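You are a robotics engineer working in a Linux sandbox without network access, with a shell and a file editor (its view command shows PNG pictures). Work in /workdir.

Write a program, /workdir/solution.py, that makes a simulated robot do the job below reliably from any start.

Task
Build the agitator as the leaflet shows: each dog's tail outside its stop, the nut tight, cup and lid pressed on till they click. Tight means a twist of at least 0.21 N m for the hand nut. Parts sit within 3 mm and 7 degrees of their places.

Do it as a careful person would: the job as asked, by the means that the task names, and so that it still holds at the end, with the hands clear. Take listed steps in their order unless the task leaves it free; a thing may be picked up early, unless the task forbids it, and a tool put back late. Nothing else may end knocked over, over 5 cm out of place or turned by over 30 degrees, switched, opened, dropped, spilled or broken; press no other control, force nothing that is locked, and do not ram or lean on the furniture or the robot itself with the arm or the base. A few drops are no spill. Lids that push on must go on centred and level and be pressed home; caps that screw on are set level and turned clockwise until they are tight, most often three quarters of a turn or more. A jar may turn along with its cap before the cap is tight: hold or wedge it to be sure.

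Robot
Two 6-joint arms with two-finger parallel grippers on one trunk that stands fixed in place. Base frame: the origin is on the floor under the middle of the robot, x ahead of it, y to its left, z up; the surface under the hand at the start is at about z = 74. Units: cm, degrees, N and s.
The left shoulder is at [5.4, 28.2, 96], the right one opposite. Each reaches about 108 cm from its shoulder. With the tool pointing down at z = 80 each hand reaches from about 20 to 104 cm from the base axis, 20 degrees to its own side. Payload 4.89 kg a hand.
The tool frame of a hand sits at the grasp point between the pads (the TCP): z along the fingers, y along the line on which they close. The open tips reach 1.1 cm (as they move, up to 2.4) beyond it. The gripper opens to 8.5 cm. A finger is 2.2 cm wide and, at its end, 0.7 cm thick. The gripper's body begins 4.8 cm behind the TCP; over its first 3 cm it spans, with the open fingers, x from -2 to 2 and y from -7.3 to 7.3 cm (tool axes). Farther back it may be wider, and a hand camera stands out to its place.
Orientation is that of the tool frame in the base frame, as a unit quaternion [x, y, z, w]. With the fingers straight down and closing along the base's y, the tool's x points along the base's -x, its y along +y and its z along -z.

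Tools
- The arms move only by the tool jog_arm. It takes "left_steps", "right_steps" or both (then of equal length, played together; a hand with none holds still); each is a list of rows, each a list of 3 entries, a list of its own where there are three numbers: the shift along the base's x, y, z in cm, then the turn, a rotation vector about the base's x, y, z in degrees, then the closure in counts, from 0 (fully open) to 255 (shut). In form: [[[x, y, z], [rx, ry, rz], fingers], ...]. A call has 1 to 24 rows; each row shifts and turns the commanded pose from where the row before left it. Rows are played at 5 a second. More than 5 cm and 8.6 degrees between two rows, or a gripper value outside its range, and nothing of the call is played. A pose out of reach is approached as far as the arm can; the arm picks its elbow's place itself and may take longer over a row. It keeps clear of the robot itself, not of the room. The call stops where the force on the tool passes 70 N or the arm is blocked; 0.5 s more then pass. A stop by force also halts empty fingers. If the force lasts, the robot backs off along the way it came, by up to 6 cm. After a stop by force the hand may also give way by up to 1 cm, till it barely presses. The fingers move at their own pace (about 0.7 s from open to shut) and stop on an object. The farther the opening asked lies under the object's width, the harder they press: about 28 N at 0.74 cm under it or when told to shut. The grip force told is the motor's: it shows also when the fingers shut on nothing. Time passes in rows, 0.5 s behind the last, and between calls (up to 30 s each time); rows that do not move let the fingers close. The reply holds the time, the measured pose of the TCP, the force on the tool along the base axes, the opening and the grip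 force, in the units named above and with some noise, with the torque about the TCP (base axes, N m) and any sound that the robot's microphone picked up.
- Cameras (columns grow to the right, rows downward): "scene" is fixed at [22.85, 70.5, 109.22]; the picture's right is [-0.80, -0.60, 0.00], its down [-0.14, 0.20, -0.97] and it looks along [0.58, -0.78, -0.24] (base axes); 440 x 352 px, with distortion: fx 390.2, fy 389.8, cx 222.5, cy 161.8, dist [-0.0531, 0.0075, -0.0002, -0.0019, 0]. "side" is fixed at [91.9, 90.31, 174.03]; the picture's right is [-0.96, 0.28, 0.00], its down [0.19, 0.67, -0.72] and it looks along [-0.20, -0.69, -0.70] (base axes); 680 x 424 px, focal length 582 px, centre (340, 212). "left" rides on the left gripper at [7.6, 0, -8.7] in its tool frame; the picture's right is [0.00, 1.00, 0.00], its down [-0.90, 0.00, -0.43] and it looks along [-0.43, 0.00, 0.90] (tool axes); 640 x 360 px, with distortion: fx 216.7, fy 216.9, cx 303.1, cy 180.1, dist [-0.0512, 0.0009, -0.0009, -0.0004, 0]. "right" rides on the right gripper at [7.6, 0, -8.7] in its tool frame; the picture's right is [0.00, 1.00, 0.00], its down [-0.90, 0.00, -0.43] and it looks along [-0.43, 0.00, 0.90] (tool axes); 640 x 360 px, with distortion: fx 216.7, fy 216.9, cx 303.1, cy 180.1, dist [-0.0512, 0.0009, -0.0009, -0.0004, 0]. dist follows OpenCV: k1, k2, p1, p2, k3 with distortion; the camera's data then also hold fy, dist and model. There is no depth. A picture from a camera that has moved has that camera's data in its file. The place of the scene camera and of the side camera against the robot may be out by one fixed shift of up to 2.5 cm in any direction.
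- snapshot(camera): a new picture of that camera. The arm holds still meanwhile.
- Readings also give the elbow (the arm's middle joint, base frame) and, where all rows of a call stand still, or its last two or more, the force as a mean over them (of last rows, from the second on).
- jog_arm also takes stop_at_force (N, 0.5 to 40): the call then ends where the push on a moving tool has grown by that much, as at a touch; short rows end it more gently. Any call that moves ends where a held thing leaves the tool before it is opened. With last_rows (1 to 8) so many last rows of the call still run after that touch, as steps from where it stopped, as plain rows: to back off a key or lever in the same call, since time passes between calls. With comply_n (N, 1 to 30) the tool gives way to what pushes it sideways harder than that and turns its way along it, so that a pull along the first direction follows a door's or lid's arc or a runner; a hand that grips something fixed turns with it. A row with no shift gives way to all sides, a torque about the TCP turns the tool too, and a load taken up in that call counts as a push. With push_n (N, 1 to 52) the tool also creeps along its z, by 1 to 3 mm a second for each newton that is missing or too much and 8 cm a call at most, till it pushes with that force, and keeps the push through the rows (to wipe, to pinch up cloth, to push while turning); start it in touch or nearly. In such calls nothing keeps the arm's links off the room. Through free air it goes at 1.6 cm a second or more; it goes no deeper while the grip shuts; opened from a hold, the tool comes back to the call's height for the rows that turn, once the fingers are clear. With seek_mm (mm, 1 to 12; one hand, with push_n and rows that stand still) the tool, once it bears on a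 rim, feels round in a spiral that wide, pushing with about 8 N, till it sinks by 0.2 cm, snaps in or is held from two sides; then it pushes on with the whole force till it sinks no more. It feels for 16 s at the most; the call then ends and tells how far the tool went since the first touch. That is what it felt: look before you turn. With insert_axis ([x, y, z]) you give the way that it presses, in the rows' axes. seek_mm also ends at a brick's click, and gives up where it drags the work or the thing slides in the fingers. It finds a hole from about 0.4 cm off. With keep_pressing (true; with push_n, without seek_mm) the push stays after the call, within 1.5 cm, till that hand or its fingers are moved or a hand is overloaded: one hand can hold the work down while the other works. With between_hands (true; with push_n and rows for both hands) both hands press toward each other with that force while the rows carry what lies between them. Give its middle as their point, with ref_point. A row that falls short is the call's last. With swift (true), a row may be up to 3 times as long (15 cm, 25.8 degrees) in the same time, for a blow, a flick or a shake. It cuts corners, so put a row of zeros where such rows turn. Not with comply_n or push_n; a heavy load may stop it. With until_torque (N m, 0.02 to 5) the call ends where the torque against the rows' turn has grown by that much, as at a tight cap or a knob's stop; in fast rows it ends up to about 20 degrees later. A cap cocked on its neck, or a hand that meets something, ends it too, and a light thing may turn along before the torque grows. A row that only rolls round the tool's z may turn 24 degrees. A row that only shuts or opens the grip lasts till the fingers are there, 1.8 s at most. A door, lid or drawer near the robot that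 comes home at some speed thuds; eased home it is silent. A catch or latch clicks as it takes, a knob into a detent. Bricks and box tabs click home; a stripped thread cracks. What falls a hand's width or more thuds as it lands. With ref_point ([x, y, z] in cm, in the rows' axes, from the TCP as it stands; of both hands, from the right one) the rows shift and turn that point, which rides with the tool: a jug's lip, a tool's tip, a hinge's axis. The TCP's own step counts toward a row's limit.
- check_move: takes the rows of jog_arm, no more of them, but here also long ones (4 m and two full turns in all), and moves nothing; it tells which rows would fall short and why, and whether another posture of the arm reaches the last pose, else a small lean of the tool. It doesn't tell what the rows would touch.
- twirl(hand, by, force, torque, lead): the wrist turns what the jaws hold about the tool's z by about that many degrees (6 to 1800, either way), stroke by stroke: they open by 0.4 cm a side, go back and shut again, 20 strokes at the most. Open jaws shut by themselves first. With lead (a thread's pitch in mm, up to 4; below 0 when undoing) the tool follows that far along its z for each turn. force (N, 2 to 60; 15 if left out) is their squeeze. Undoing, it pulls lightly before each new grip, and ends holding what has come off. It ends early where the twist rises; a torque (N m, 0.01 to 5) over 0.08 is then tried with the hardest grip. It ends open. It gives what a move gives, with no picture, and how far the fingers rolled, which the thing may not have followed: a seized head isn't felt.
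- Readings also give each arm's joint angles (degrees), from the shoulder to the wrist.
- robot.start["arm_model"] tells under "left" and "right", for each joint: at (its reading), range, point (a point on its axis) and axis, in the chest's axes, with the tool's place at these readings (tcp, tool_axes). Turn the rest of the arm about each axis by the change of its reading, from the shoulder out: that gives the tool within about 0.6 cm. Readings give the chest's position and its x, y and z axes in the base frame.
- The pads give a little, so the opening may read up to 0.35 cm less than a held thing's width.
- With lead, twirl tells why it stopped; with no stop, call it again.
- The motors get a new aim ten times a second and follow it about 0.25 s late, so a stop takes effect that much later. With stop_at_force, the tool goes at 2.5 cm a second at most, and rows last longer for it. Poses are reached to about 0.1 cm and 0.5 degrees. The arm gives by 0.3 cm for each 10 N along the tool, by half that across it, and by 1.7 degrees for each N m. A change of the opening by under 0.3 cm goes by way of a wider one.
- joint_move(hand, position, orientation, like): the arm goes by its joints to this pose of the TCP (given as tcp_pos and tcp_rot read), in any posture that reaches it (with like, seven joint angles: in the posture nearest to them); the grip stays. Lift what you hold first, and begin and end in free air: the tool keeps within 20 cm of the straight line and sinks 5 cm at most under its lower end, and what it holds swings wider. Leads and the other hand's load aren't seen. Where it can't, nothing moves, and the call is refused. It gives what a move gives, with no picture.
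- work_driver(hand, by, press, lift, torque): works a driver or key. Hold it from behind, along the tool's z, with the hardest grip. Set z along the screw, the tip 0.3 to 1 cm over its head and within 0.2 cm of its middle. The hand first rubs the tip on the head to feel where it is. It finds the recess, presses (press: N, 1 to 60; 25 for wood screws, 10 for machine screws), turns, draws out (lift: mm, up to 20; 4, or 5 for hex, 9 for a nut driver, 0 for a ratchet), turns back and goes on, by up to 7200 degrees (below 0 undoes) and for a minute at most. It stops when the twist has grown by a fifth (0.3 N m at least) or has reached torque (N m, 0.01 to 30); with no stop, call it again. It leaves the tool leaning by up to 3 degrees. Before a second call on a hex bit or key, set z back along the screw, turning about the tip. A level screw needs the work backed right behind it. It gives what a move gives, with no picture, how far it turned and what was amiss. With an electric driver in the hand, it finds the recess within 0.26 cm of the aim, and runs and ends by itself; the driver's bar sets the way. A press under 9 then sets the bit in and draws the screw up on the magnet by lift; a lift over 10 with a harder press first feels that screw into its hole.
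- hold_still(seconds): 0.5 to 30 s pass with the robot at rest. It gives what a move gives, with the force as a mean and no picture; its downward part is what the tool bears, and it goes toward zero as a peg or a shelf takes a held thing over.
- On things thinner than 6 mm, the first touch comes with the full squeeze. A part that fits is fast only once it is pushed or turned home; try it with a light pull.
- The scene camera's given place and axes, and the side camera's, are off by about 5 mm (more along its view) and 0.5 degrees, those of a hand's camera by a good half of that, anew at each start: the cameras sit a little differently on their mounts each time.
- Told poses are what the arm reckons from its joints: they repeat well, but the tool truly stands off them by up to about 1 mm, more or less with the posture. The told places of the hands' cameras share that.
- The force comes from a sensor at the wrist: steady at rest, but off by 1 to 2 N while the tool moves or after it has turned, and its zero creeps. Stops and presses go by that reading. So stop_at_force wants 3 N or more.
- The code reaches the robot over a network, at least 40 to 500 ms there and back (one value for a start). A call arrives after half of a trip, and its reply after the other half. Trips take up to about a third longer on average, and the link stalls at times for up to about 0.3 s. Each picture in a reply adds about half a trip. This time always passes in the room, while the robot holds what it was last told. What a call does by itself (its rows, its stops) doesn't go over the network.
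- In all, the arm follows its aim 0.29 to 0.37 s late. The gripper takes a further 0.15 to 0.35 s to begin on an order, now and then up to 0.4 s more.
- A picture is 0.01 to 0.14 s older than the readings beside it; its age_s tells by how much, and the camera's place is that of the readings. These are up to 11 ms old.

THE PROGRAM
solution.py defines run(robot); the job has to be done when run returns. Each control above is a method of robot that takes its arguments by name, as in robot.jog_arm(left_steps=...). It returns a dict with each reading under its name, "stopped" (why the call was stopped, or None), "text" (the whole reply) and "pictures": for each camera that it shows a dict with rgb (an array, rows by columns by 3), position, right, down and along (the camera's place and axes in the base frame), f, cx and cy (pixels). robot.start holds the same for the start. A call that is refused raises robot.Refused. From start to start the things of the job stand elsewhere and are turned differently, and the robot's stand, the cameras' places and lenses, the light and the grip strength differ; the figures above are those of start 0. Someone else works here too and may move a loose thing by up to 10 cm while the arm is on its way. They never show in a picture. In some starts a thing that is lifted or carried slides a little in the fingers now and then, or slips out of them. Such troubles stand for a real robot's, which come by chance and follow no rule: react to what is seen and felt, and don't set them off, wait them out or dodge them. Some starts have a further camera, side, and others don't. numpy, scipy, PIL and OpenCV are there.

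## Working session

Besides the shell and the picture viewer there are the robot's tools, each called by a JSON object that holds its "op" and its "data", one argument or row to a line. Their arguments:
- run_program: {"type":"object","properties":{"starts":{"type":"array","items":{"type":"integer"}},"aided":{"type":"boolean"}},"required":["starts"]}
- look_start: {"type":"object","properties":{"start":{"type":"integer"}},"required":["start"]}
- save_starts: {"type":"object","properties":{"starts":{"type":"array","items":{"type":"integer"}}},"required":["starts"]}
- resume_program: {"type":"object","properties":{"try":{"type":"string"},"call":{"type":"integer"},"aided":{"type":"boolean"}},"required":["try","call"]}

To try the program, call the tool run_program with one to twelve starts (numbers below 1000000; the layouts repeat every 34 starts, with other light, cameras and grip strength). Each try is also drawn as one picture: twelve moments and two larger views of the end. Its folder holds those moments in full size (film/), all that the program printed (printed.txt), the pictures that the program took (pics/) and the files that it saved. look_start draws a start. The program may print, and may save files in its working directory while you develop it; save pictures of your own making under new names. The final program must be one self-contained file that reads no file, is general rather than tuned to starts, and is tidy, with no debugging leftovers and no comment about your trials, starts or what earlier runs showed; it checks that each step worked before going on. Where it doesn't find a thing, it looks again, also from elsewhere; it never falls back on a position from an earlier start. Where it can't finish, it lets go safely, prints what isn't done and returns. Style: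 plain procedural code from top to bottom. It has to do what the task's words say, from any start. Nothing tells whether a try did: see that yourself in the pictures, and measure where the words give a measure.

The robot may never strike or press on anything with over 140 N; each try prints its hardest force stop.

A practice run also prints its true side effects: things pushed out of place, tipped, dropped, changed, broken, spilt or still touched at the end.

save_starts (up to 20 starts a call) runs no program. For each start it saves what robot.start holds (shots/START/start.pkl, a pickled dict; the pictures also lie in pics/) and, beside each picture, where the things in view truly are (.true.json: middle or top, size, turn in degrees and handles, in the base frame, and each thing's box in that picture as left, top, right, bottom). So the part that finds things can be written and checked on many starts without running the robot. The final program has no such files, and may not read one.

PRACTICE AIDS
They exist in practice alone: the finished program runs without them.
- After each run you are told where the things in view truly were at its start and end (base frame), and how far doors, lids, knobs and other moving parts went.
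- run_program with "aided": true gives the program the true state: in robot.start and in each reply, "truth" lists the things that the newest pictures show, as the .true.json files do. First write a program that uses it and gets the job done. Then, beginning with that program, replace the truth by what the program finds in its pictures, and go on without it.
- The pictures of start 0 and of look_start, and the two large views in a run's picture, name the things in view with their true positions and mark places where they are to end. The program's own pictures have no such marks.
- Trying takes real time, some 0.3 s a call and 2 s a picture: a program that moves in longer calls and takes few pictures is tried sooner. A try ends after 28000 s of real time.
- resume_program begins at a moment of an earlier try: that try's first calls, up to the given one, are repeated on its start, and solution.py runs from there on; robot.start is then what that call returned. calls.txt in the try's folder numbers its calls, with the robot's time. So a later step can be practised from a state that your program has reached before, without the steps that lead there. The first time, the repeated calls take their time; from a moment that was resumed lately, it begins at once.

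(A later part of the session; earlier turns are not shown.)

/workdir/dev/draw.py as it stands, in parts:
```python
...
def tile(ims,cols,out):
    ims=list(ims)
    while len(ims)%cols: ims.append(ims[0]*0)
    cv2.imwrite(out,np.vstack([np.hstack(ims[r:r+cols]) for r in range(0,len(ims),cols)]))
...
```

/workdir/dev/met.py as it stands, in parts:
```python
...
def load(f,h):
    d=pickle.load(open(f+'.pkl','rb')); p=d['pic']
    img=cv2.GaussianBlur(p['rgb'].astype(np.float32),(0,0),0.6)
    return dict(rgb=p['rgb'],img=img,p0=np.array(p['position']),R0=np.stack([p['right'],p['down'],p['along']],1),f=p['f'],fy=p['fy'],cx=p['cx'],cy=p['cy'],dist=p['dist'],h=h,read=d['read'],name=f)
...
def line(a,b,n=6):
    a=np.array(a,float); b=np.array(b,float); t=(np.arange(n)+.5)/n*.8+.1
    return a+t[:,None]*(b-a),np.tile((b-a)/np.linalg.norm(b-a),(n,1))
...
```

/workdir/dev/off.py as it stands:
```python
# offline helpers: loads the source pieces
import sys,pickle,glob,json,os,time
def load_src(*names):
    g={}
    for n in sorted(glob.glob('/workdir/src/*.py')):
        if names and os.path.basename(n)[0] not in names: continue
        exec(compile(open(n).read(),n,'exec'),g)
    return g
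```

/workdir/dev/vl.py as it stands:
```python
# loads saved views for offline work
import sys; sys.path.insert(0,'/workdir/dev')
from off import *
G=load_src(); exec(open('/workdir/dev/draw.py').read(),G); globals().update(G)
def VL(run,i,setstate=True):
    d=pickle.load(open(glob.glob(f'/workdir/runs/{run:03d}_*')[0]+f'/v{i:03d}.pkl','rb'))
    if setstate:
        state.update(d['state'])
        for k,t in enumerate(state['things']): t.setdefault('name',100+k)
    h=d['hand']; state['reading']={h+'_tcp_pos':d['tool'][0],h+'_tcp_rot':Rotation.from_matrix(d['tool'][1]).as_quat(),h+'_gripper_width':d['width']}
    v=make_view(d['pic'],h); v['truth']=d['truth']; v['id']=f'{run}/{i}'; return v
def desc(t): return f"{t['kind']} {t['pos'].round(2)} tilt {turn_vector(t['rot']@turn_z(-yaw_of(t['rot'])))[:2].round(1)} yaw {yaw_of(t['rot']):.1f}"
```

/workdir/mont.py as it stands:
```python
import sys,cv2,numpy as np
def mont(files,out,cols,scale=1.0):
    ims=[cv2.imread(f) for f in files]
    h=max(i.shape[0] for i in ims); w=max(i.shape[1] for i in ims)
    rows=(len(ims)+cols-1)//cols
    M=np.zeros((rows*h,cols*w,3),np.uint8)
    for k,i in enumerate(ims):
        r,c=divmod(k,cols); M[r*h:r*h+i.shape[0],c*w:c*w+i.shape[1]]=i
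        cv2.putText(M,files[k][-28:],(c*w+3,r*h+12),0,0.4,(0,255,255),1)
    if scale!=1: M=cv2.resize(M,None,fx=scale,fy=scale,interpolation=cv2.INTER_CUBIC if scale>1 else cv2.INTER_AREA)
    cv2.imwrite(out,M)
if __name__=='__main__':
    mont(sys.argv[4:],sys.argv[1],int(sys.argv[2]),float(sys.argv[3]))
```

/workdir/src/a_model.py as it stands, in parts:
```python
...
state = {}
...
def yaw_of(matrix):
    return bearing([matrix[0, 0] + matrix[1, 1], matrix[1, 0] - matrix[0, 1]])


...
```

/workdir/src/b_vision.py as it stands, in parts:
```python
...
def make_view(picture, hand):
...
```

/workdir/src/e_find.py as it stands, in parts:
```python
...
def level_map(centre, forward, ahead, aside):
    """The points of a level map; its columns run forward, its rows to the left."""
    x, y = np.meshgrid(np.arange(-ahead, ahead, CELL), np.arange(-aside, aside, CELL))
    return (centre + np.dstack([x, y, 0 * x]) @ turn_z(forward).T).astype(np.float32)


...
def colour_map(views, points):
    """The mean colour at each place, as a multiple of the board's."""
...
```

{"op": "run_program", "data": {
  "starts": [1,5,9,14,18,19,22,24,27,32],
  "aided": true
}}

```text
start 1: the program ran to its end; ended at 65 s after 32 calls; force stops 0; side effects: none; picture: runs/018_start1/film.png
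truly, at the start (base frame, cm): agitator base middle [84.7, 0.4, 86.8], turned -89.0 degrees; thrust ring middle [73.5, 18.8, 75.3], turned -89.0 degrees; auger middle [87.5, 25.9, 79.7], turned 25.0 degrees; dog cam middle [71.9, -37.3, 75.7], turned 144.0 degrees; drive dog middle [90.5, -28.5, 75.8], turned -40.0 degrees; drive dog middle [83.3, -37.1, 75.8], turned 97.0 degrees; drive dog middle [66.7, -12.6, 75.8], turned -179.0 degrees; drive dog middle [80.4, -25.9, 75.8], turned -116.0 degrees; retainer disc middle [74.3, 28.8, 76.0], turned -89.0 degrees; hand nut middle [76.2, 38.2, 75.7], turned -113.0 degrees; softener cup middle [91.0, -20.0, 79.1], turned -89.0 degrees; cup lid middle [91.9, -39.6, 76.1], turned 93.0 degrees
truly, at the end (base frame, cm): agitator base middle [84.7, 0.4, 86.8], turned -89.0 degrees; thrust ring middle [73.5, 18.8, 75.3], turned -89.0 degrees; auger middle [87.5, 25.9, 79.7], turned 25.0 degrees; dog cam middle [71.9, -37.3, 75.7], turned 144.0 degrees; drive dog middle [90.5, -28.5, 75.8], turned -40.0 degrees; drive dog middle [83.3, -37.1, 75.8], turned 97.0 degrees; drive dog middle [66.7, -12.6, 75.8], turned -179.0 degrees; drive dog middle [80.4, -25.9, 75.8], turned -116.0 degrees; retainer disc middle [74.3, 28.8, 76.0], turned -89.0 degrees; hand nut middle [76.2, 38.2, 75.7], turned -113.0 degrees; softener cup middle [91.0, -20.0, 79.1], turned -89.0 degrees; cup lid middle [91.9, -39.6, 76.1], turned 93.0 degrees; agitator kit board middle [92.7, 0.5, 74.9], turned -89.0 degrees; leaflet middle [110.1, -21.7, 88.2], turned -89.0 degrees
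0 [84.53, 0.16, 75.0] ['left', 'right']
27 0.44 [84.78, 0.3, 74.98]  err [0.08, -0.1, 0.08] 0.3 tilt 0 0.57
32 board 74.87 9.86 left

start 5: the program ran to its end; ended at 58 s after 31 calls; force stops 0; side effects: none; picture: runs/018_start5/film.png
truly, at the start (base frame, cm): agitator base middle [82.6, -15.4, 86.8], turned -90.0 degrees; thrust ring middle [84.3, 11.0, 75.3], turned 24.0 degrees; auger middle [72.2, 25.6, 79.7], turned -12.0 degrees; dog cam middle [77.8, -35.9, 75.7], turned 11.0 degrees; drive dog middle [94.1, -48.4, 75.8], turned 172.0 degrees; drive dog middle [73.2, -48.4, 75.8], turned 170.0 degrees; drive dog middle [67.6, -47.7, 75.8], turned 2.0 degrees; drive dog middle [63.8, -41.4, 75.8], turned 34.0 degrees; retainer disc middle [69.4, 10.5, 76.0], turned 89.0 degrees; hand nut middle [87.2, 4.0, 75.7], turned -78.0 degrees; softener cup middle [88.6, -35.9, 79.1], turned -90.0 degrees; cup lid middle [85.7, -51.2, 76.1], turned 77.0 degrees
truly, at the end (base frame, cm): agitator base middle [82.6, -15.4, 86.8], turned -90.0 degrees; thrust ring middle [84.3, 11.0, 75.3], turned 24.0 degrees; auger middle [72.2, 25.6, 79.7], turned -12.0 degrees; dog cam middle [77.8, -35.9, 75.7], turned 11.0 degrees; drive dog middle [94.1, -48.4, 75.8], turned 172.0 degrees; drive dog middle [73.2, -48.4, 75.8], turned 170.0 degrees; drive dog middle [67.6, -47.7, 75.8], turned 2.0 degrees; drive dog middle [63.8, -41.4, 75.8], turned 34.0 degrees; retainer disc middle [69.4, 10.5, 76.0], turned 89.0 degrees; hand nut middle [87.2, 4.0, 75.7], turned -78.0 degrees; softener cup middle [88.6, -35.9, 79.1], turned -90.0 degrees; cup lid middle [85.7, -51.2, 76.1], turned 77.0 degrees; agitator kit board middle [90.6, -15.4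, 74.9], turned -90.0 degrees; leaflet middle [107.7, -37.9, 88.2], turned -90.0 degrees
0 [82.23, -15.61, 75.0] ['left', 'right']
27 0.46 [82.56, -15.36, 74.99]  err [-0.04, 0.04, 0.09] -0.0 tilt 0 0.71
31 board 74.83 0.16 right

start 9: the program ran to its end; ended at 61 s after 31 calls; force stops 0; side effects: none; picture: runs/018_start9/film.png
truly, at the start (base frame, cm): agitator base middle [86.3, -4.4, 86.8], turned -89.0 degrees; thrust ring middle [84.0, 28.6, 75.3], turned 104.0 degrees; auger middle [95.0, 25.2, 79.7], turned 83.0 degrees; dog cam middle [76.9, -24.4, 75.7], turned -54.0 degrees; drive dog middle [83.4, -40.0, 75.8], turned 38.0 degrees; drive dog middle [79.4, -42.9, 75.8], turned -119.0 degrees; drive dog middle [68.9, -41.9, 75.8], turned -80.0 degrees; drive dog middle [94.2, -33.3, 75.8], turned -33.0 degrees; retainer disc middle [72.1, 28.0, 76.0], turned 50.0 degrees; hand nut middle [84.4, 35.9, 75.7], turned 118.0 degrees; softener cup middle [92.7, -24.8, 79.1], turned -89.0 degrees; cup lid middle [93.9, -42.9, 76.1], turned 179.0 degrees
truly, at the end (base frame, cm): agitator base middle [86.3, -4.4, 86.8], turned -89.0 degrees; thrust ring middle [84.0, 28.6, 75.3], turned 104.0 degrees; auger middle [95.0, 25.2, 79.7], turned 83.0 degrees; dog cam middle [76.9, -24.4, 75.7], turned -54.0 degrees; drive dog middle [83.4, -40.0, 75.8], turned 38.0 degrees; drive dog middle [79.4, -42.9, 75.8], turned -119.0 degrees; drive dog middle [68.9, -41.9, 75.8], turned -80.0 degrees; retainer disc middle [72.1, 28.0, 76.0], turned 50.0 degrees; hand nut middle [84.4, 35.9, 75.7], turned 118.0 degrees; softener cup middle [92.7, -24.8, 79.1], turned -89.0 degrees; cup lid middle [93.9, -42.9, 76.1], turned 179.0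 degrees; agitator kit board middle [94.3, -4.2, 74.9], turned -89.0 degrees; leaflet middle [111.8, -26.4, 88.2], turned -89.0 degrees
0 [85.73, -4.71, 75.0] ['left', 'right']
27 0.48 [86.22, -4.39, 74.94]  err [-0.08, 0.01, 0.04] 0.3 tilt 0 0.69
31 board 74.85 9.95 right

start 14: the program ran to its end; ended at 56 s after 31 calls; force stops 0; side effects: none; picture: runs/018_start14/film.png
truly, at the start (base frame, cm): agitator base middle [79.6, -1.7, 86.8], turned -91.0 degrees; thrust ring middle [75.8, 18.5, 75.3], turned 167.0 degrees; auger middle [91.1, 24.7, 79.7], turned 109.0 degrees; dog cam middle [69.1, -44.5, 75.7], turned -123.0 degrees; drive dog middle [72.7, -28.8, 75.8], turned 131.0 degrees; drive dog middle [61.7, -21.8, 75.8], turned 137.0 degrees; drive dog middle [67.4, -20.6, 75.8], turned -150.0 degrees; drive dog middle [62.2, -30.7, 75.8], turned 154.0 degrees; retainer disc middle [77.4, 42.8, 76.0], turned -90.0 degrees; hand nut middle [91.0, 15.8, 75.7], turned -30.0 degrees; softener cup middle [85.4, -22.2, 79.1], turned -91.0 degrees; cup lid middle [87.2, -41.4, 76.1], turned -100.0 degrees
truly, at the end (base frame, cm): agitator base middle [79.6, -1.7, 86.8], turned -91.0 degrees; thrust ring middle [75.8, 18.5, 75.3], turned 167.0 degrees; auger middle [91.1, 24.7, 79.7], turned 109.0 degrees; dog cam middle [69.1, -44.5, 75.7], turned -123.0 degrees; drive dog middle [72.7, -28.8, 75.8], turned 131.0 degrees; drive dog middle [61.7, -21.8, 75.8], turned 137.0 degrees; drive dog middle [67.4, -20.6, 75.8], turned -150.0 degrees; drive dog middle [62.2, -30.7, 75.8], turned 154.0 degrees; retainer disc middle [77.4, 42.8, 76.0], turned -90.0 degrees; hand nut middle [91.0, 15.8, 75.7], turned -30.0 degrees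; softener cup middle [85.4, -22.2, 79.1], turned -91.0 degrees; cup lid middle [87.2, -41.4, 76.1], turned -100.0 degrees; agitator kit board middle [87.6, -1.8, 74.9], turned -91.0 degrees; leaflet middle [104.5, -24.4, 88.2], turned -91.0 degrees
0 [79.13, -1.34, 75.0] ['left', 'right']
27 0.39 [79.56, -1.69, 74.96]  err [-0.04, 0.01, 0.06] 0.9 tilt 0 0.66
31 board 74.85 0.32 right

start 18: the program ran to its end; ended at 63 s after 32 calls; force stops 0; side effects: none; picture: runs/018_start18/film.png
truly, at the start (base frame, cm): agitator base middle [87.2, 2.9, 86.8], turned -90.0 degrees; thrust ring middle [88.8, 41.9, 75.3], turned -25.0 degrees; auger middle [88.8, 27.7, 79.7], turned 58.0 degrees; dog cam middle [71.3, -19.0, 75.7], turned -60.0 degrees; drive dog middle [75.5, -39.4, 75.8], turned -137.0 degrees; drive dog middle [80.6, -14.9, 75.8], turned 124.0 degrees; drive dog middle [84.5, -34.6, 75.8], turned -176.0 degrees; drive dog middle [77.1, -34.3, 75.8], turned 141.0 degrees; retainer disc middle [77.3, 31.5, 76.0], turned -90.0 degrees; hand nut middle [70.4, 36.7, 75.7], turned 70.0 degrees; softener cup middle [89.3, -21.6, 79.1], turned -167.0 degrees; cup lid middle [95.6, -36.4, 76.1], turned 180.0 degrees
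truly, at the end (base frame, cm): agitator base middle [87.2, 2.9, 86.8], turned -90.0 degrees; thrust ring middle [88.8, 41.9, 75.3], turned -25.0 degrees; auger middle [88.8, 27.7, 79.7], turned 58.0 degrees; dog cam middle [71.3, -19.0, 75.7], turned -60.0 degrees; drive dog middle [75.5, -39.4, 75.8], turned -137.0 degrees; drive dog middle [80.6, -14.9, 75.8], turned 124.0 degrees; drive dog middle [84.5, -34.6, 75.8], turned -176.0 degrees; drive dog middle [77.1, -34.3, 75.8], turned 141.0 degrees; retainer disc middle [77.3, 31.5, 76.0], turned -90.0 degrees; hand nut middle [70.4, 36.7, 75.7], turned 70.0 degrees; softener cup middle [89.3, -21.6, 79.1], turned -167.0 degrees; cup lid middle [95.6, -36.4, 76.1], turned 180.0 degrees; agitator kit board middle [95.2, 2.9, 74.9], turned -90.0 degrees; leaflet middle [112.1, -19.7, 88.2], turned -90.0 degrees
0 [86.73, 3.2, 75.0] ['left', 'right']
27 0.36 [87.13, 2.94, 75.05]  err [-0.07, 0.04, 0.15] -0.1 tilt 0 0.72
32 board 74.86 12.25 left

start 19: the program ran to its end; ended at 74 s after 32 calls; force stops 0; side effects: none; picture: runs/018_start19/film.png
truly, at the start (base frame, cm): agitator base middle [86.7, 5.0, 86.8], turned -89.0 degrees; thrust ring middle [77.1, 27.9, 75.3], turned 96.0 degrees; auger middle [96.5, 26.2, 79.7], turned -101.0 degrees; dog cam middle [75.5, -19.2, 75.7], turned -18.0 degrees; drive dog middle [82.3, -31.3, 75.8], turned -146.0 degrees; drive dog middle [83.8, -22.9, 75.8], turned 105.0 degrees; drive dog middle [71.7, -36.6, 75.8], turned -141.0 degrees; drive dog middle [90.1, -22.8, 75.8], turned 82.0 degrees; retainer disc middle [92.9, 38.8, 76.0], turned -8.0 degrees; hand nut middle [67.8, 35.7, 75.7], turned 20.0 degrees; softener cup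 middle [93.2, -15.3, 79.1], turned -89.0 degrees; cup lid middle [91.5, -37.3, 76.1], turned 10.0 degrees
truly, at the end (base frame, cm): agitator base middle [86.7, 5.0, 86.8], turned -89.0 degrees; thrust ring middle [77.1, 27.9, 75.3], turned 96.0 degrees; auger middle [96.5, 26.2, 79.7], turned -101.0 degrees; dog cam middle [75.5, -19.2, 75.7], turned -18.0 degrees; drive dog middle [82.3, -31.3, 75.8], turned -146.0 degrees; drive dog middle [83.8, -22.9, 75.8], turned 105.0 degrees; drive dog middle [71.7, -36.6, 75.8], turned -141.0 degrees; drive dog middle [90.1, -22.8, 75.8], turned 82.0 degrees; retainer disc middle [92.9, 38.8, 76.0], turned -8.0 degrees; hand nut middle [67.8, 35.7, 75.7], turned 20.0 degrees; softener cup middle [93.2, -15.3, 79.1], turned -89.0 degrees; cup lid middle [91.5, -37.3, 76.1], turned 10.0 degrees; agitator kit board middle [94.7, 5.2, 74.9], turned -89.0 degrees; leaflet middle [112.3, -16.8, 88.2], turned -89.0 degrees
0 [86.5, 5.18, 75.0] ['left', 'right']
27 0.34 [86.61, 5.1, 75.02]  err [-0.09, 0.1, 0.12] 0.7 tilt 0 0.54
32 board 74.79 10.3 left

start 22: the program ran to its end; ended at 59 s after 31 calls; force stops 0; side effects: none; picture: runs/018_start22/film.png
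truly, at the start (base frame, cm): agitator base middle [79.8, -11.3, 86.8], turned -94.0 degrees; thrust ring middle [70.2, 8.0, 75.3], turned -94.0 degrees; auger middle [92.0, 11.6, 79.7], turned -92.0 degrees; dog cam middle [69.9, -30.1, 75.7], turned -94.0 degrees; drive dog middle [62.1, -22.5, 75.8], turned 180.0 degrees; drive dog middle [89.3, -44.9, 75.8], turned 18.0 degrees; drive dog middle [62.1, -27.9, 75.8], turned 116.0 degrees; drive dog middle [62.8, -37.6, 75.8], turned 163.0 degrees; retainer disc middle [72.9, 30.1, 76.0], turned 3.0 degrees; hand nut middle [86.9, 24.6, 75.7], turned 68.0 degrees; softener cup middle [84.3, -32.2, 79.1], turned -94.0 degrees; cup lid middle [80.3, -49.9, 76.1], turned -111.0 degrees; leaflet middle [103.2, -35.6, 88.2], turned -94.0 degrees
truly, at the end (base frame, cm): agitator base middle [79.8, -11.3, 86.8], turned -94.0 degrees; thrust ring middle [70.2, 8.0, 75.3], turned -94.0 degrees; auger middle [92.0, 11.6, 79.7], turned -92.0 degrees; dog cam middle [69.9, -30.1, 75.7], turned -94.0 degrees; drive dog middle [62.1, -22.5, 75.8], turned 180.0 degrees; drive dog middle [89.3, -44.9, 75.8], turned 18.0 degrees; drive dog middle [62.1, -27.9, 75.8], turned 116.0 degrees; drive dog middle [62.8, -37.6, 75.8], turned 163.0 degrees; retainer disc middle [72.9, 30.1, 76.0], turned 3.0 degrees; hand nut middle [86.9, 24.6, 75.7], turned 68.0 degrees; softener cup middle [84.3, -32.2, 79.1], turned -94.0 degrees; cup lid middle [80.3, -49.9, 76.1], turned -111.0 degrees; agitator kit board middle [87.8, -11.9, 74.9], turned -94.0 degrees; leaflet middle [103.2, -35.6, 88.2], turned -94.0 degrees
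0 [79.19, -11.38, 75.0] ['left', 'right']
27 0.43 [79.73, -11.42, 75.07]  err [-0.07, -0.12, 0.17] -0.9 tilt 0 0.52
31 board 74.92 0.34 right

start 24: the program ran to its end; ended at 58 s after 30 calls; force stops 0; side effects: none; picture: runs/018_start24/film.png
truly, at the start (base frame, cm): agitator base middle [88.3, -9.3, 86.8], turned -89.0 degrees; thrust ring middle [71.5, 20.2, 75.3], turned -152.0 degrees; auger middle [93.3, 17.1, 79.7], turned 111.0 degrees; dog cam middle [82.1, -51.1, 75.7], turned 29.0 degrees; drive dog middle [86.7, -40.8, 75.8], turned -118.0 degrees; drive dog middle [70.2, -36.8, 75.8], turned 110.0 degrees; drive dog middle [75.6, -27.3, 75.8], turned 178.0 degrees; drive dog middle [80.7, -37.1, 75.8], turned 161.0 degrees; retainer disc middle [81.0, 33.5, 76.0], turned 47.0 degrees; hand nut middle [91.2, 31.3, 75.7], turned -175.0 degrees; softener cup middle [94.4, -29.7, 79.1], turned -89.0 degrees; cup lid middle [96.0, -43.3, 76.1], turned 7.0 degrees
truly, at the end (base frame, cm): agitator base middle [88.3, -9.3, 86.8], turned -89.0 degrees; thrust ring middle [71.5, 20.2, 75.3], turned -152.0 degrees; auger middle [93.3, 17.1, 79.7], turned 111.0 degrees; dog cam middle [82.1, -51.1, 75.7], turned 29.0 degrees; drive dog middle [86.7, -40.8, 75.8], turned -118.0 degrees; drive dog middle [70.2, -36.8, 75.8], turned 110.0 degrees; drive dog middle [75.6, -27.3, 75.8], turned 178.0 degrees; drive dog middle [80.7, -37.1, 75.8], turned 161.0 degrees; retainer disc middle [81.0, 33.5, 76.0], turned 47.0 degrees; hand nut middle [91.2, 31.3, 75.7], turned -175.0 degrees; softener cup middle [94.4, -29.7, 79.1], turned -89.0 degrees; cup lid middle [96.0, -43.3, 76.1], turned 7.0 degrees; agitator kit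 board middle [96.3, -9.2, 74.9], turned -89.0 degrees; leaflet middle [113.5, -31.6, 88.2], turned -89.0 degrees
0 [88.23, -9.05, 75.0] ['right']
26 0.5 [88.3, -9.35, 74.89]  err [0.0, -0.05, -0.01] -0.6 tilt 0 0.79
30 board 74.86 10.04 right

start 27: the program ran to its end; ended at 67 s after 31 calls; force stops 0; side effects: none; picture: runs/018_start27/film.png
truly, at the start (base frame, cm): agitator base middle [78.6, -13.7, 86.8], turned -88.0 degrees; thrust ring middle [75.3, 29.0, 75.3], turned -136.0 degrees; auger middle [87.6, 13.3, 79.7], turned 90.0 degrees; dog cam middle [65.9, -55.1, 75.7], turned -34.0 degrees; drive dog middle [71.2, -45.7, 75.8], turned 123.0 degrees; drive dog middle [61.2, -33.1, 75.8], turned -24.0 degrees; drive dog middle [71.0, -35.6, 75.8], turned 53.0 degrees; drive dog middle [74.7, -54.3, 75.8], turned -98.0 degrees; retainer disc middle [67.8, 8.3, 76.0], turned 20.0 degrees; hand nut middle [72.2, 19.4, 75.7], turned 106.0 degrees; softener cup middle [82.6, -39.5, 79.1], turned -162.0 degrees; cup lid middle [83.6, -53.9, 76.1], turned -25.0 degrees
truly, at the end (base frame, cm): agitator base middle [78.6, -13.7, 86.8], turned -88.0 degrees; thrust ring middle [75.3, 29.0, 75.3], turned -136.0 degrees; auger middle [87.6, 13.3, 79.7], turned 90.0 degrees; dog cam middle [65.9, -55.1, 75.7], turned -34.0 degrees; drive dog middle [71.2, -45.7, 75.8], turned 123.0 degrees; drive dog middle [61.2, -33.1, 75.8], turned -24.0 degrees; drive dog middle [71.0, -35.6, 75.8], turned 53.0 degrees; drive dog middle [74.7, -54.3, 75.8], turned -98.0 degrees; retainer disc middle [67.8, 8.3, 76.0], turned 20.0 degrees; hand nut middle [72.2, 19.4, 75.7], turned 106.0 degrees; softener cup middle [82.6, -39.5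, 79.1], turned -162.0 degrees; cup lid middle [83.6, -53.9, 76.1], turned -25.0 degrees; agitator kit board middle [86.6, -13.5, 74.9], turned -88.0 degrees; leaflet middle [104.3, -35.5, 88.2], turned -88.0 degrees
0 [77.9, -13.65, 75.0] ['left', 'right']
27 0.39 [78.49, -13.68, 74.98]  err [-0.11, 0.02, 0.08] 0.0 tilt 0 0.63
31 board 74.83 0.26 right

start 32: the program crashed; ended at 5 s after 2 calls; force stops 0; side effects: none; picture: runs/018_start32/film.png
truly, at the start (base frame, cm): agitator base middle [52.1, 62.8, 86.8], turned -46.0 degrees; thrust ring middle [36.9, 77.2, 75.3], turned -134.0 degrees; auger middle [43.2, 85.9, 79.7], turned 20.0 degrees; dog cam middle [72.1, 25.2, 75.7], turned -171.0 degrees; drive dog middle [63.0, 30.7, 75.8], turned 149.0 degrees; drive dog middle [57.8, 43.7, 75.8], turned -140.0 degrees; drive dog middle [53.5, 37.7, 75.8], turned -101.0 degrees; drive dog middle [63.4, 38.1, 75.8], turned -77.0 degrees; retainer disc middle [21.7, 95.4, 76.0], turned 100.0 degrees; hand nut middle [28.3, 82.6, 75.7], turned -122.0 degrees; softener cup middle [66.7, 47.6, 79.1], turned -71.0 degrees; cup lid middle [84.0, 36.1, 76.1], turned 83.0 degrees
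truly, at the end (base frame, cm): agitator base middle [52.1, 62.8, 86.8], turned -46.0 degrees; thrust ring middle [36.9, 77.2, 75.3], turned -134.0 degrees; auger middle [43.2, 85.9, 79.7], turned 20.0 degrees; dog cam middle [72.1, 25.2, 75.7], turned -171.0 degrees; drive dog middle [63.0, 30.7, 75.8], turned 149.0 degrees; drive dog middle [57.8, 43.7, 75.8], turned -140.0 degrees; drive dog middle [53.5, 37.7, 75.8], turned -101.0 degrees; drive dog middle [63.4, 38.1, 75.8], turned -77.0 degrees; retainer disc middle [21.7, 95.4, 76.0], turned 100.0 degrees; hand nut middle [28.3, 82.6, 75.7], turned -122.0 degrees; softener cup middle [66.7, 47.6, 79.1], turned -71.0 degrees; cup lid middle [84.0, 36.1, 76.1], turned 83.0 degrees
0 [51.95, 62.47, 75.0] ['left']
Traceback (most recent call last):
  File "solution.py", line 1137, in run
    for h in HANDS: park(h)
                    ~~~~^^^
  File "solution.py", line 546, in park
    travel(hand, position, tool_rotation(aside, 0))
    ~~~~~~^^^^^^^^^^^^^^^^^^^^^^^^^^^^^^^^^^^^^^^^^
  File "solution.py", line 537, in travel
    move_freely(hand, poses + [(position, rotation)])
    ~~~~~~~~~~~^^^^^^^^^^^^^^^^^^^^^^^^^^^^^^^^^^^^^^
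  File "solution.py", line 494, in move_freely
    raise Trouble(stopped)
<run_path>.Trouble: stopped in row 5 (right hand): the arm was blocked (forearm on something outside); the commanded pose is now the measured one
```

```bash
cd /workdir && cat runs/018_start32/log.txt | cut -c1-300; python mont.py m.png 2 1.3 shots/32/pics/000_side.png shots/32/pics/000_scene.png shots/0/pics/000_side.png shots/0/pics/000_scene.png; python - <<'E'
import pickle
for s in (32,0,5):
    d=pickle.load(open(f'/workdir/shots/{s}/start.pkl','rb'))
    print(s,d['right_tcp_pos'],d['right_elbow'],d['left_tcp_pos'],d['left_elbow'],d['right_joint angles'],d['right_tcp_rot'],d['left_tcp_rot'])
E
```

```text
[  0    0.0] CHECKPOINT located
[  0    0.0] [51.95, 62.47, 75.0] ['left']
[  1    2.6]    jog_arm l 7 [6.81, 7.54, 0.94] [0.0, 0.0, 54.0] 0  -> [37.74, 85.68, 110.95] F [0.2, 0.3, 1.9] T [-0.08, 0.04, -0.08] w 8.51 0.2  
[  2    4.5]    jog_arm r 5 [2.51, -16.08, 3.21] [-0.0, 0.1, 36.3] 0  -> [49.1, -8.21, 110.55] F [1.3, 3.0, -0.2] T [-0.39, 0.14, 0.01] w 8.51 0.1 STOP stopped in row 5 (right hand): the arm was blocked (forearm on something outside); the commanded pose is now the measured one {'the right forearm le
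32 [47.03, 6.01, 107.78] [15.68, -33.71, 136.49] [30.93, 78.15, 110.06] [4.6, 34.89, 137.9] [37.3, 17.5, 0.0, 79.2, 96.7, 90.0, 37.2] [0.0, 1.0, 0.0, 0.001] [0.0, 1.0, 0.0, 0.0]
0 [64.28, -36.95, 112.68] [13.82, -42.38, 137.8] [64.44, 25.86, 102.36] [17.32, 40.8, 137.0] [-8.2, 10.5, 0.0, 80.9, 91.4, 90.1, -8.2] [0.0, 1.0, -0.001, 0.001] [0.0, 1.0, 0.0, 0.0]
5 [45.1, -38.96, 107.71] [-5.49, -38.11, 136.72] [46.89, 7.21, 112.63] [8.2, 40.09, 138.42] [-15.4, -16.5, 0.0, 113.6, 97.2, 90.1, -15.5] [0.0, 1.0, -0.002, 0.001] [-0.001, 1.0, 0.0, 0.001]
```

View /workdir/runs/018_start32/film.png

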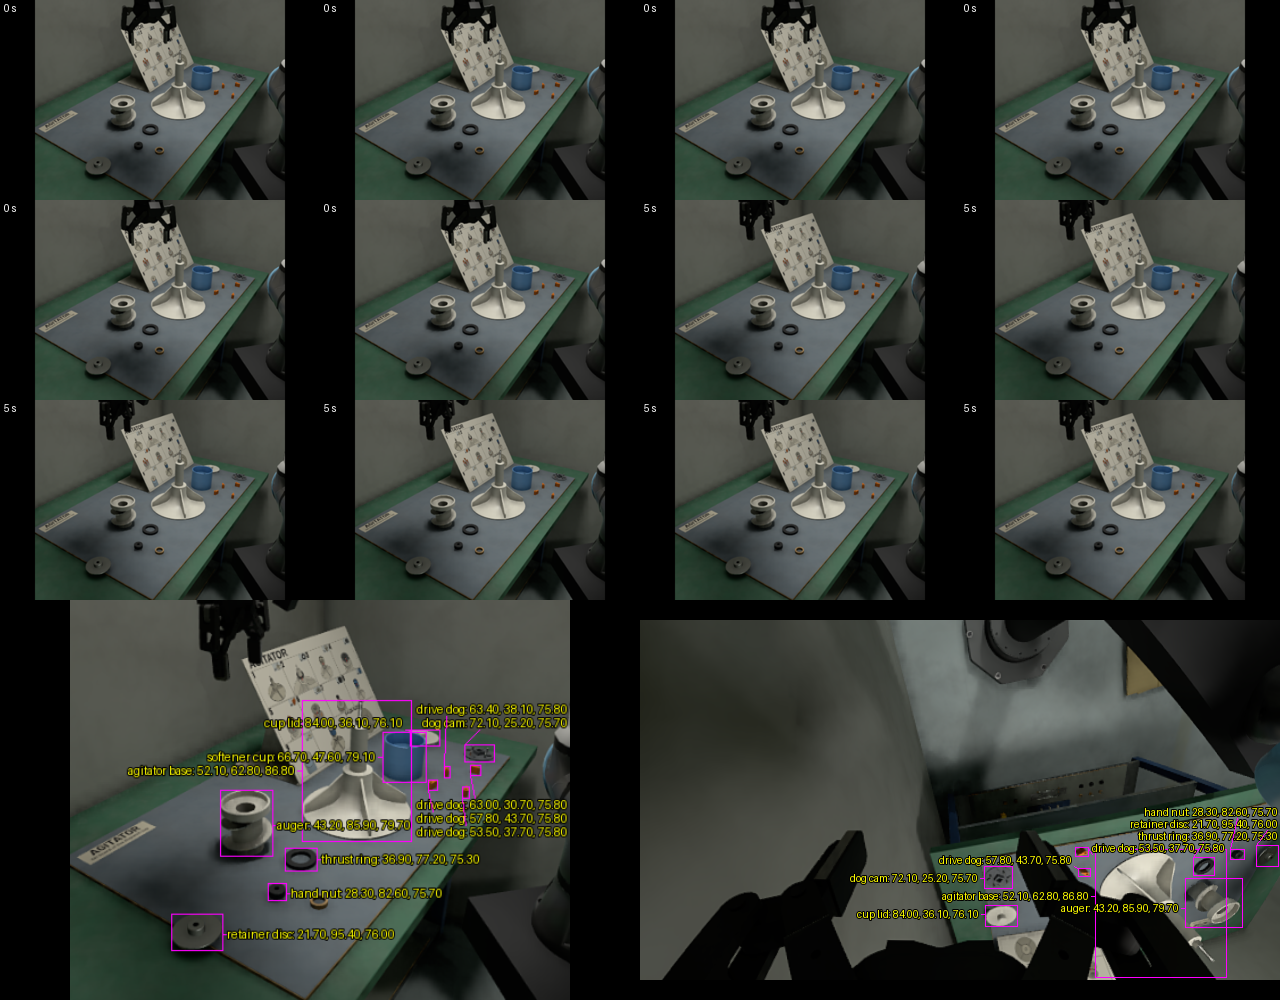

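View /workdir/m.png

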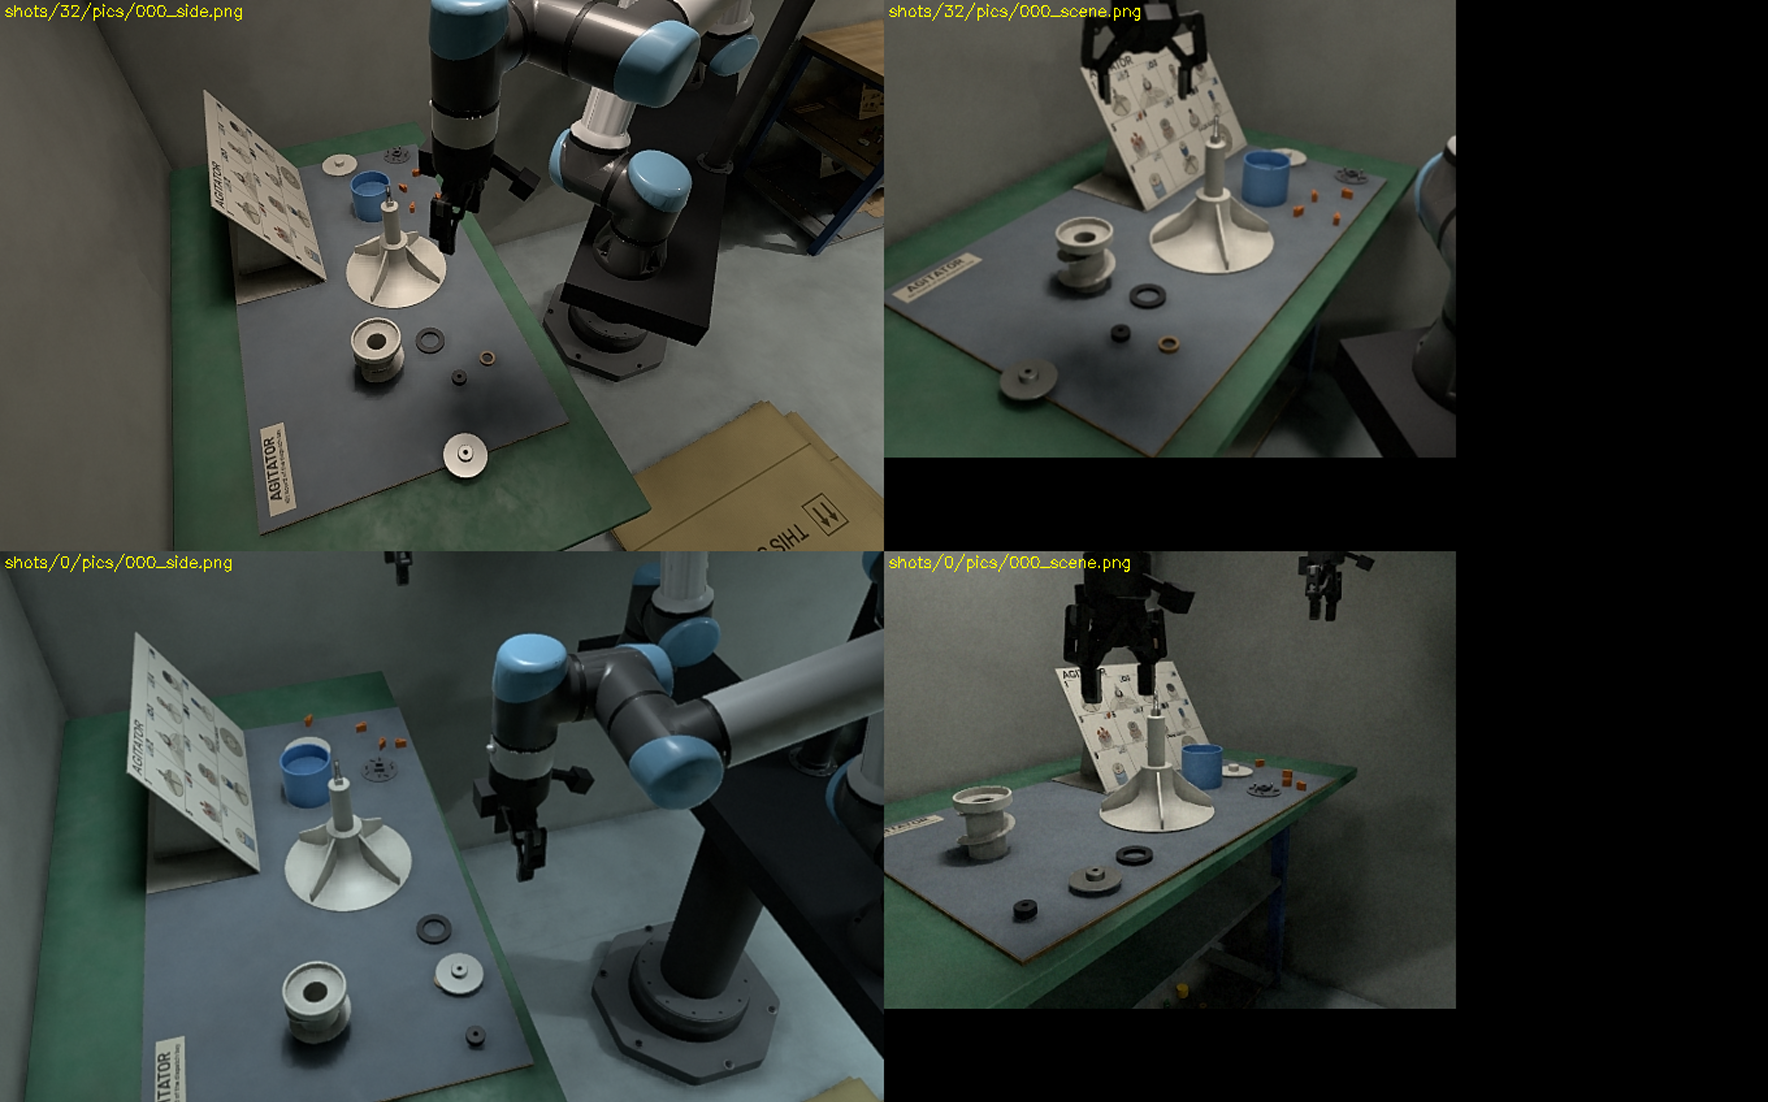

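```bash
cd /workdir && tail -1 runs/018_start32/log.txt | cut -c250-900; tail -3 runs/018_start32/calls.txt | cut -c1-600
```

```text
pose is now the measured one {'the right forearm leant on something, up to 25 N': '', 'stops so far': 1}
1 2.6 s jog_arm
2 4.5 s jog_arm
```

```bash
cd /workdir && cat > dev/sv.py <<'E'
from vl import *
def SV(d,n=12):
    ck=pickle.load(open(d+'/ck_located.pkl','rb'))['state']; state.clear(); state.update(ck); state['balls']={}
    views=[]
    for i in range(1,n+1):
        x=pickle.load(open(d+f'/v{i:03d}.pkl','rb')); h=x['hand']
        state['reading']={h+'_tcp_pos':x['tool'][0],h+'_tcp_rot':Rotation.from_matrix(x['tool'][1]).as_quat(),h+'_gripper_width':x['width']}
        v=make_view(x['pic'],h); v['truth']=x['truth']; views.append(v)
    T={}
    for v in views:
        for t in v['truth']: T[(t['name'],tuple(t['centre']))]=t
    return views,[x for x in map(from_truth,T.values()) if x]
E
cat > dev/t7.py <<'E'
from sv import *
ims=[]
for s in (1,5,19,22):
    views,T=SV(f'/workdir/runs/018_start{s}'); b=[t for t in T if t['kind']=='base'][0]
    c=b['pos'].copy(); c[2]=74; pts=level_map(c,yaw_of(b['rot'])+90,55,80)
    m=colour_map(views,pts); im=np.clip(m[...,::-1]*110,0,255).astype(np.uint8).copy()
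    for y in range(-80,80,10): cv2.line(im,(0,(y+80)*4),(20,(y+80)*4),(0,0,255)); cv2.putText(im,str(y),(22,(y+80)*4+4),0,.4,(0,255,255))
    for x in range(-50,55,10): cv2.line(im,((x+55)*4,0),((x+55)*4,20),(0,0,255)); cv2.putText(im,str(x),((x+55)*4-8,34),0,.4,(0,255,255))
    ims.append(im)
tile(ims,4,'/workdir/m.png')
E
python dev/t7.py
```

```text
(no output)
```

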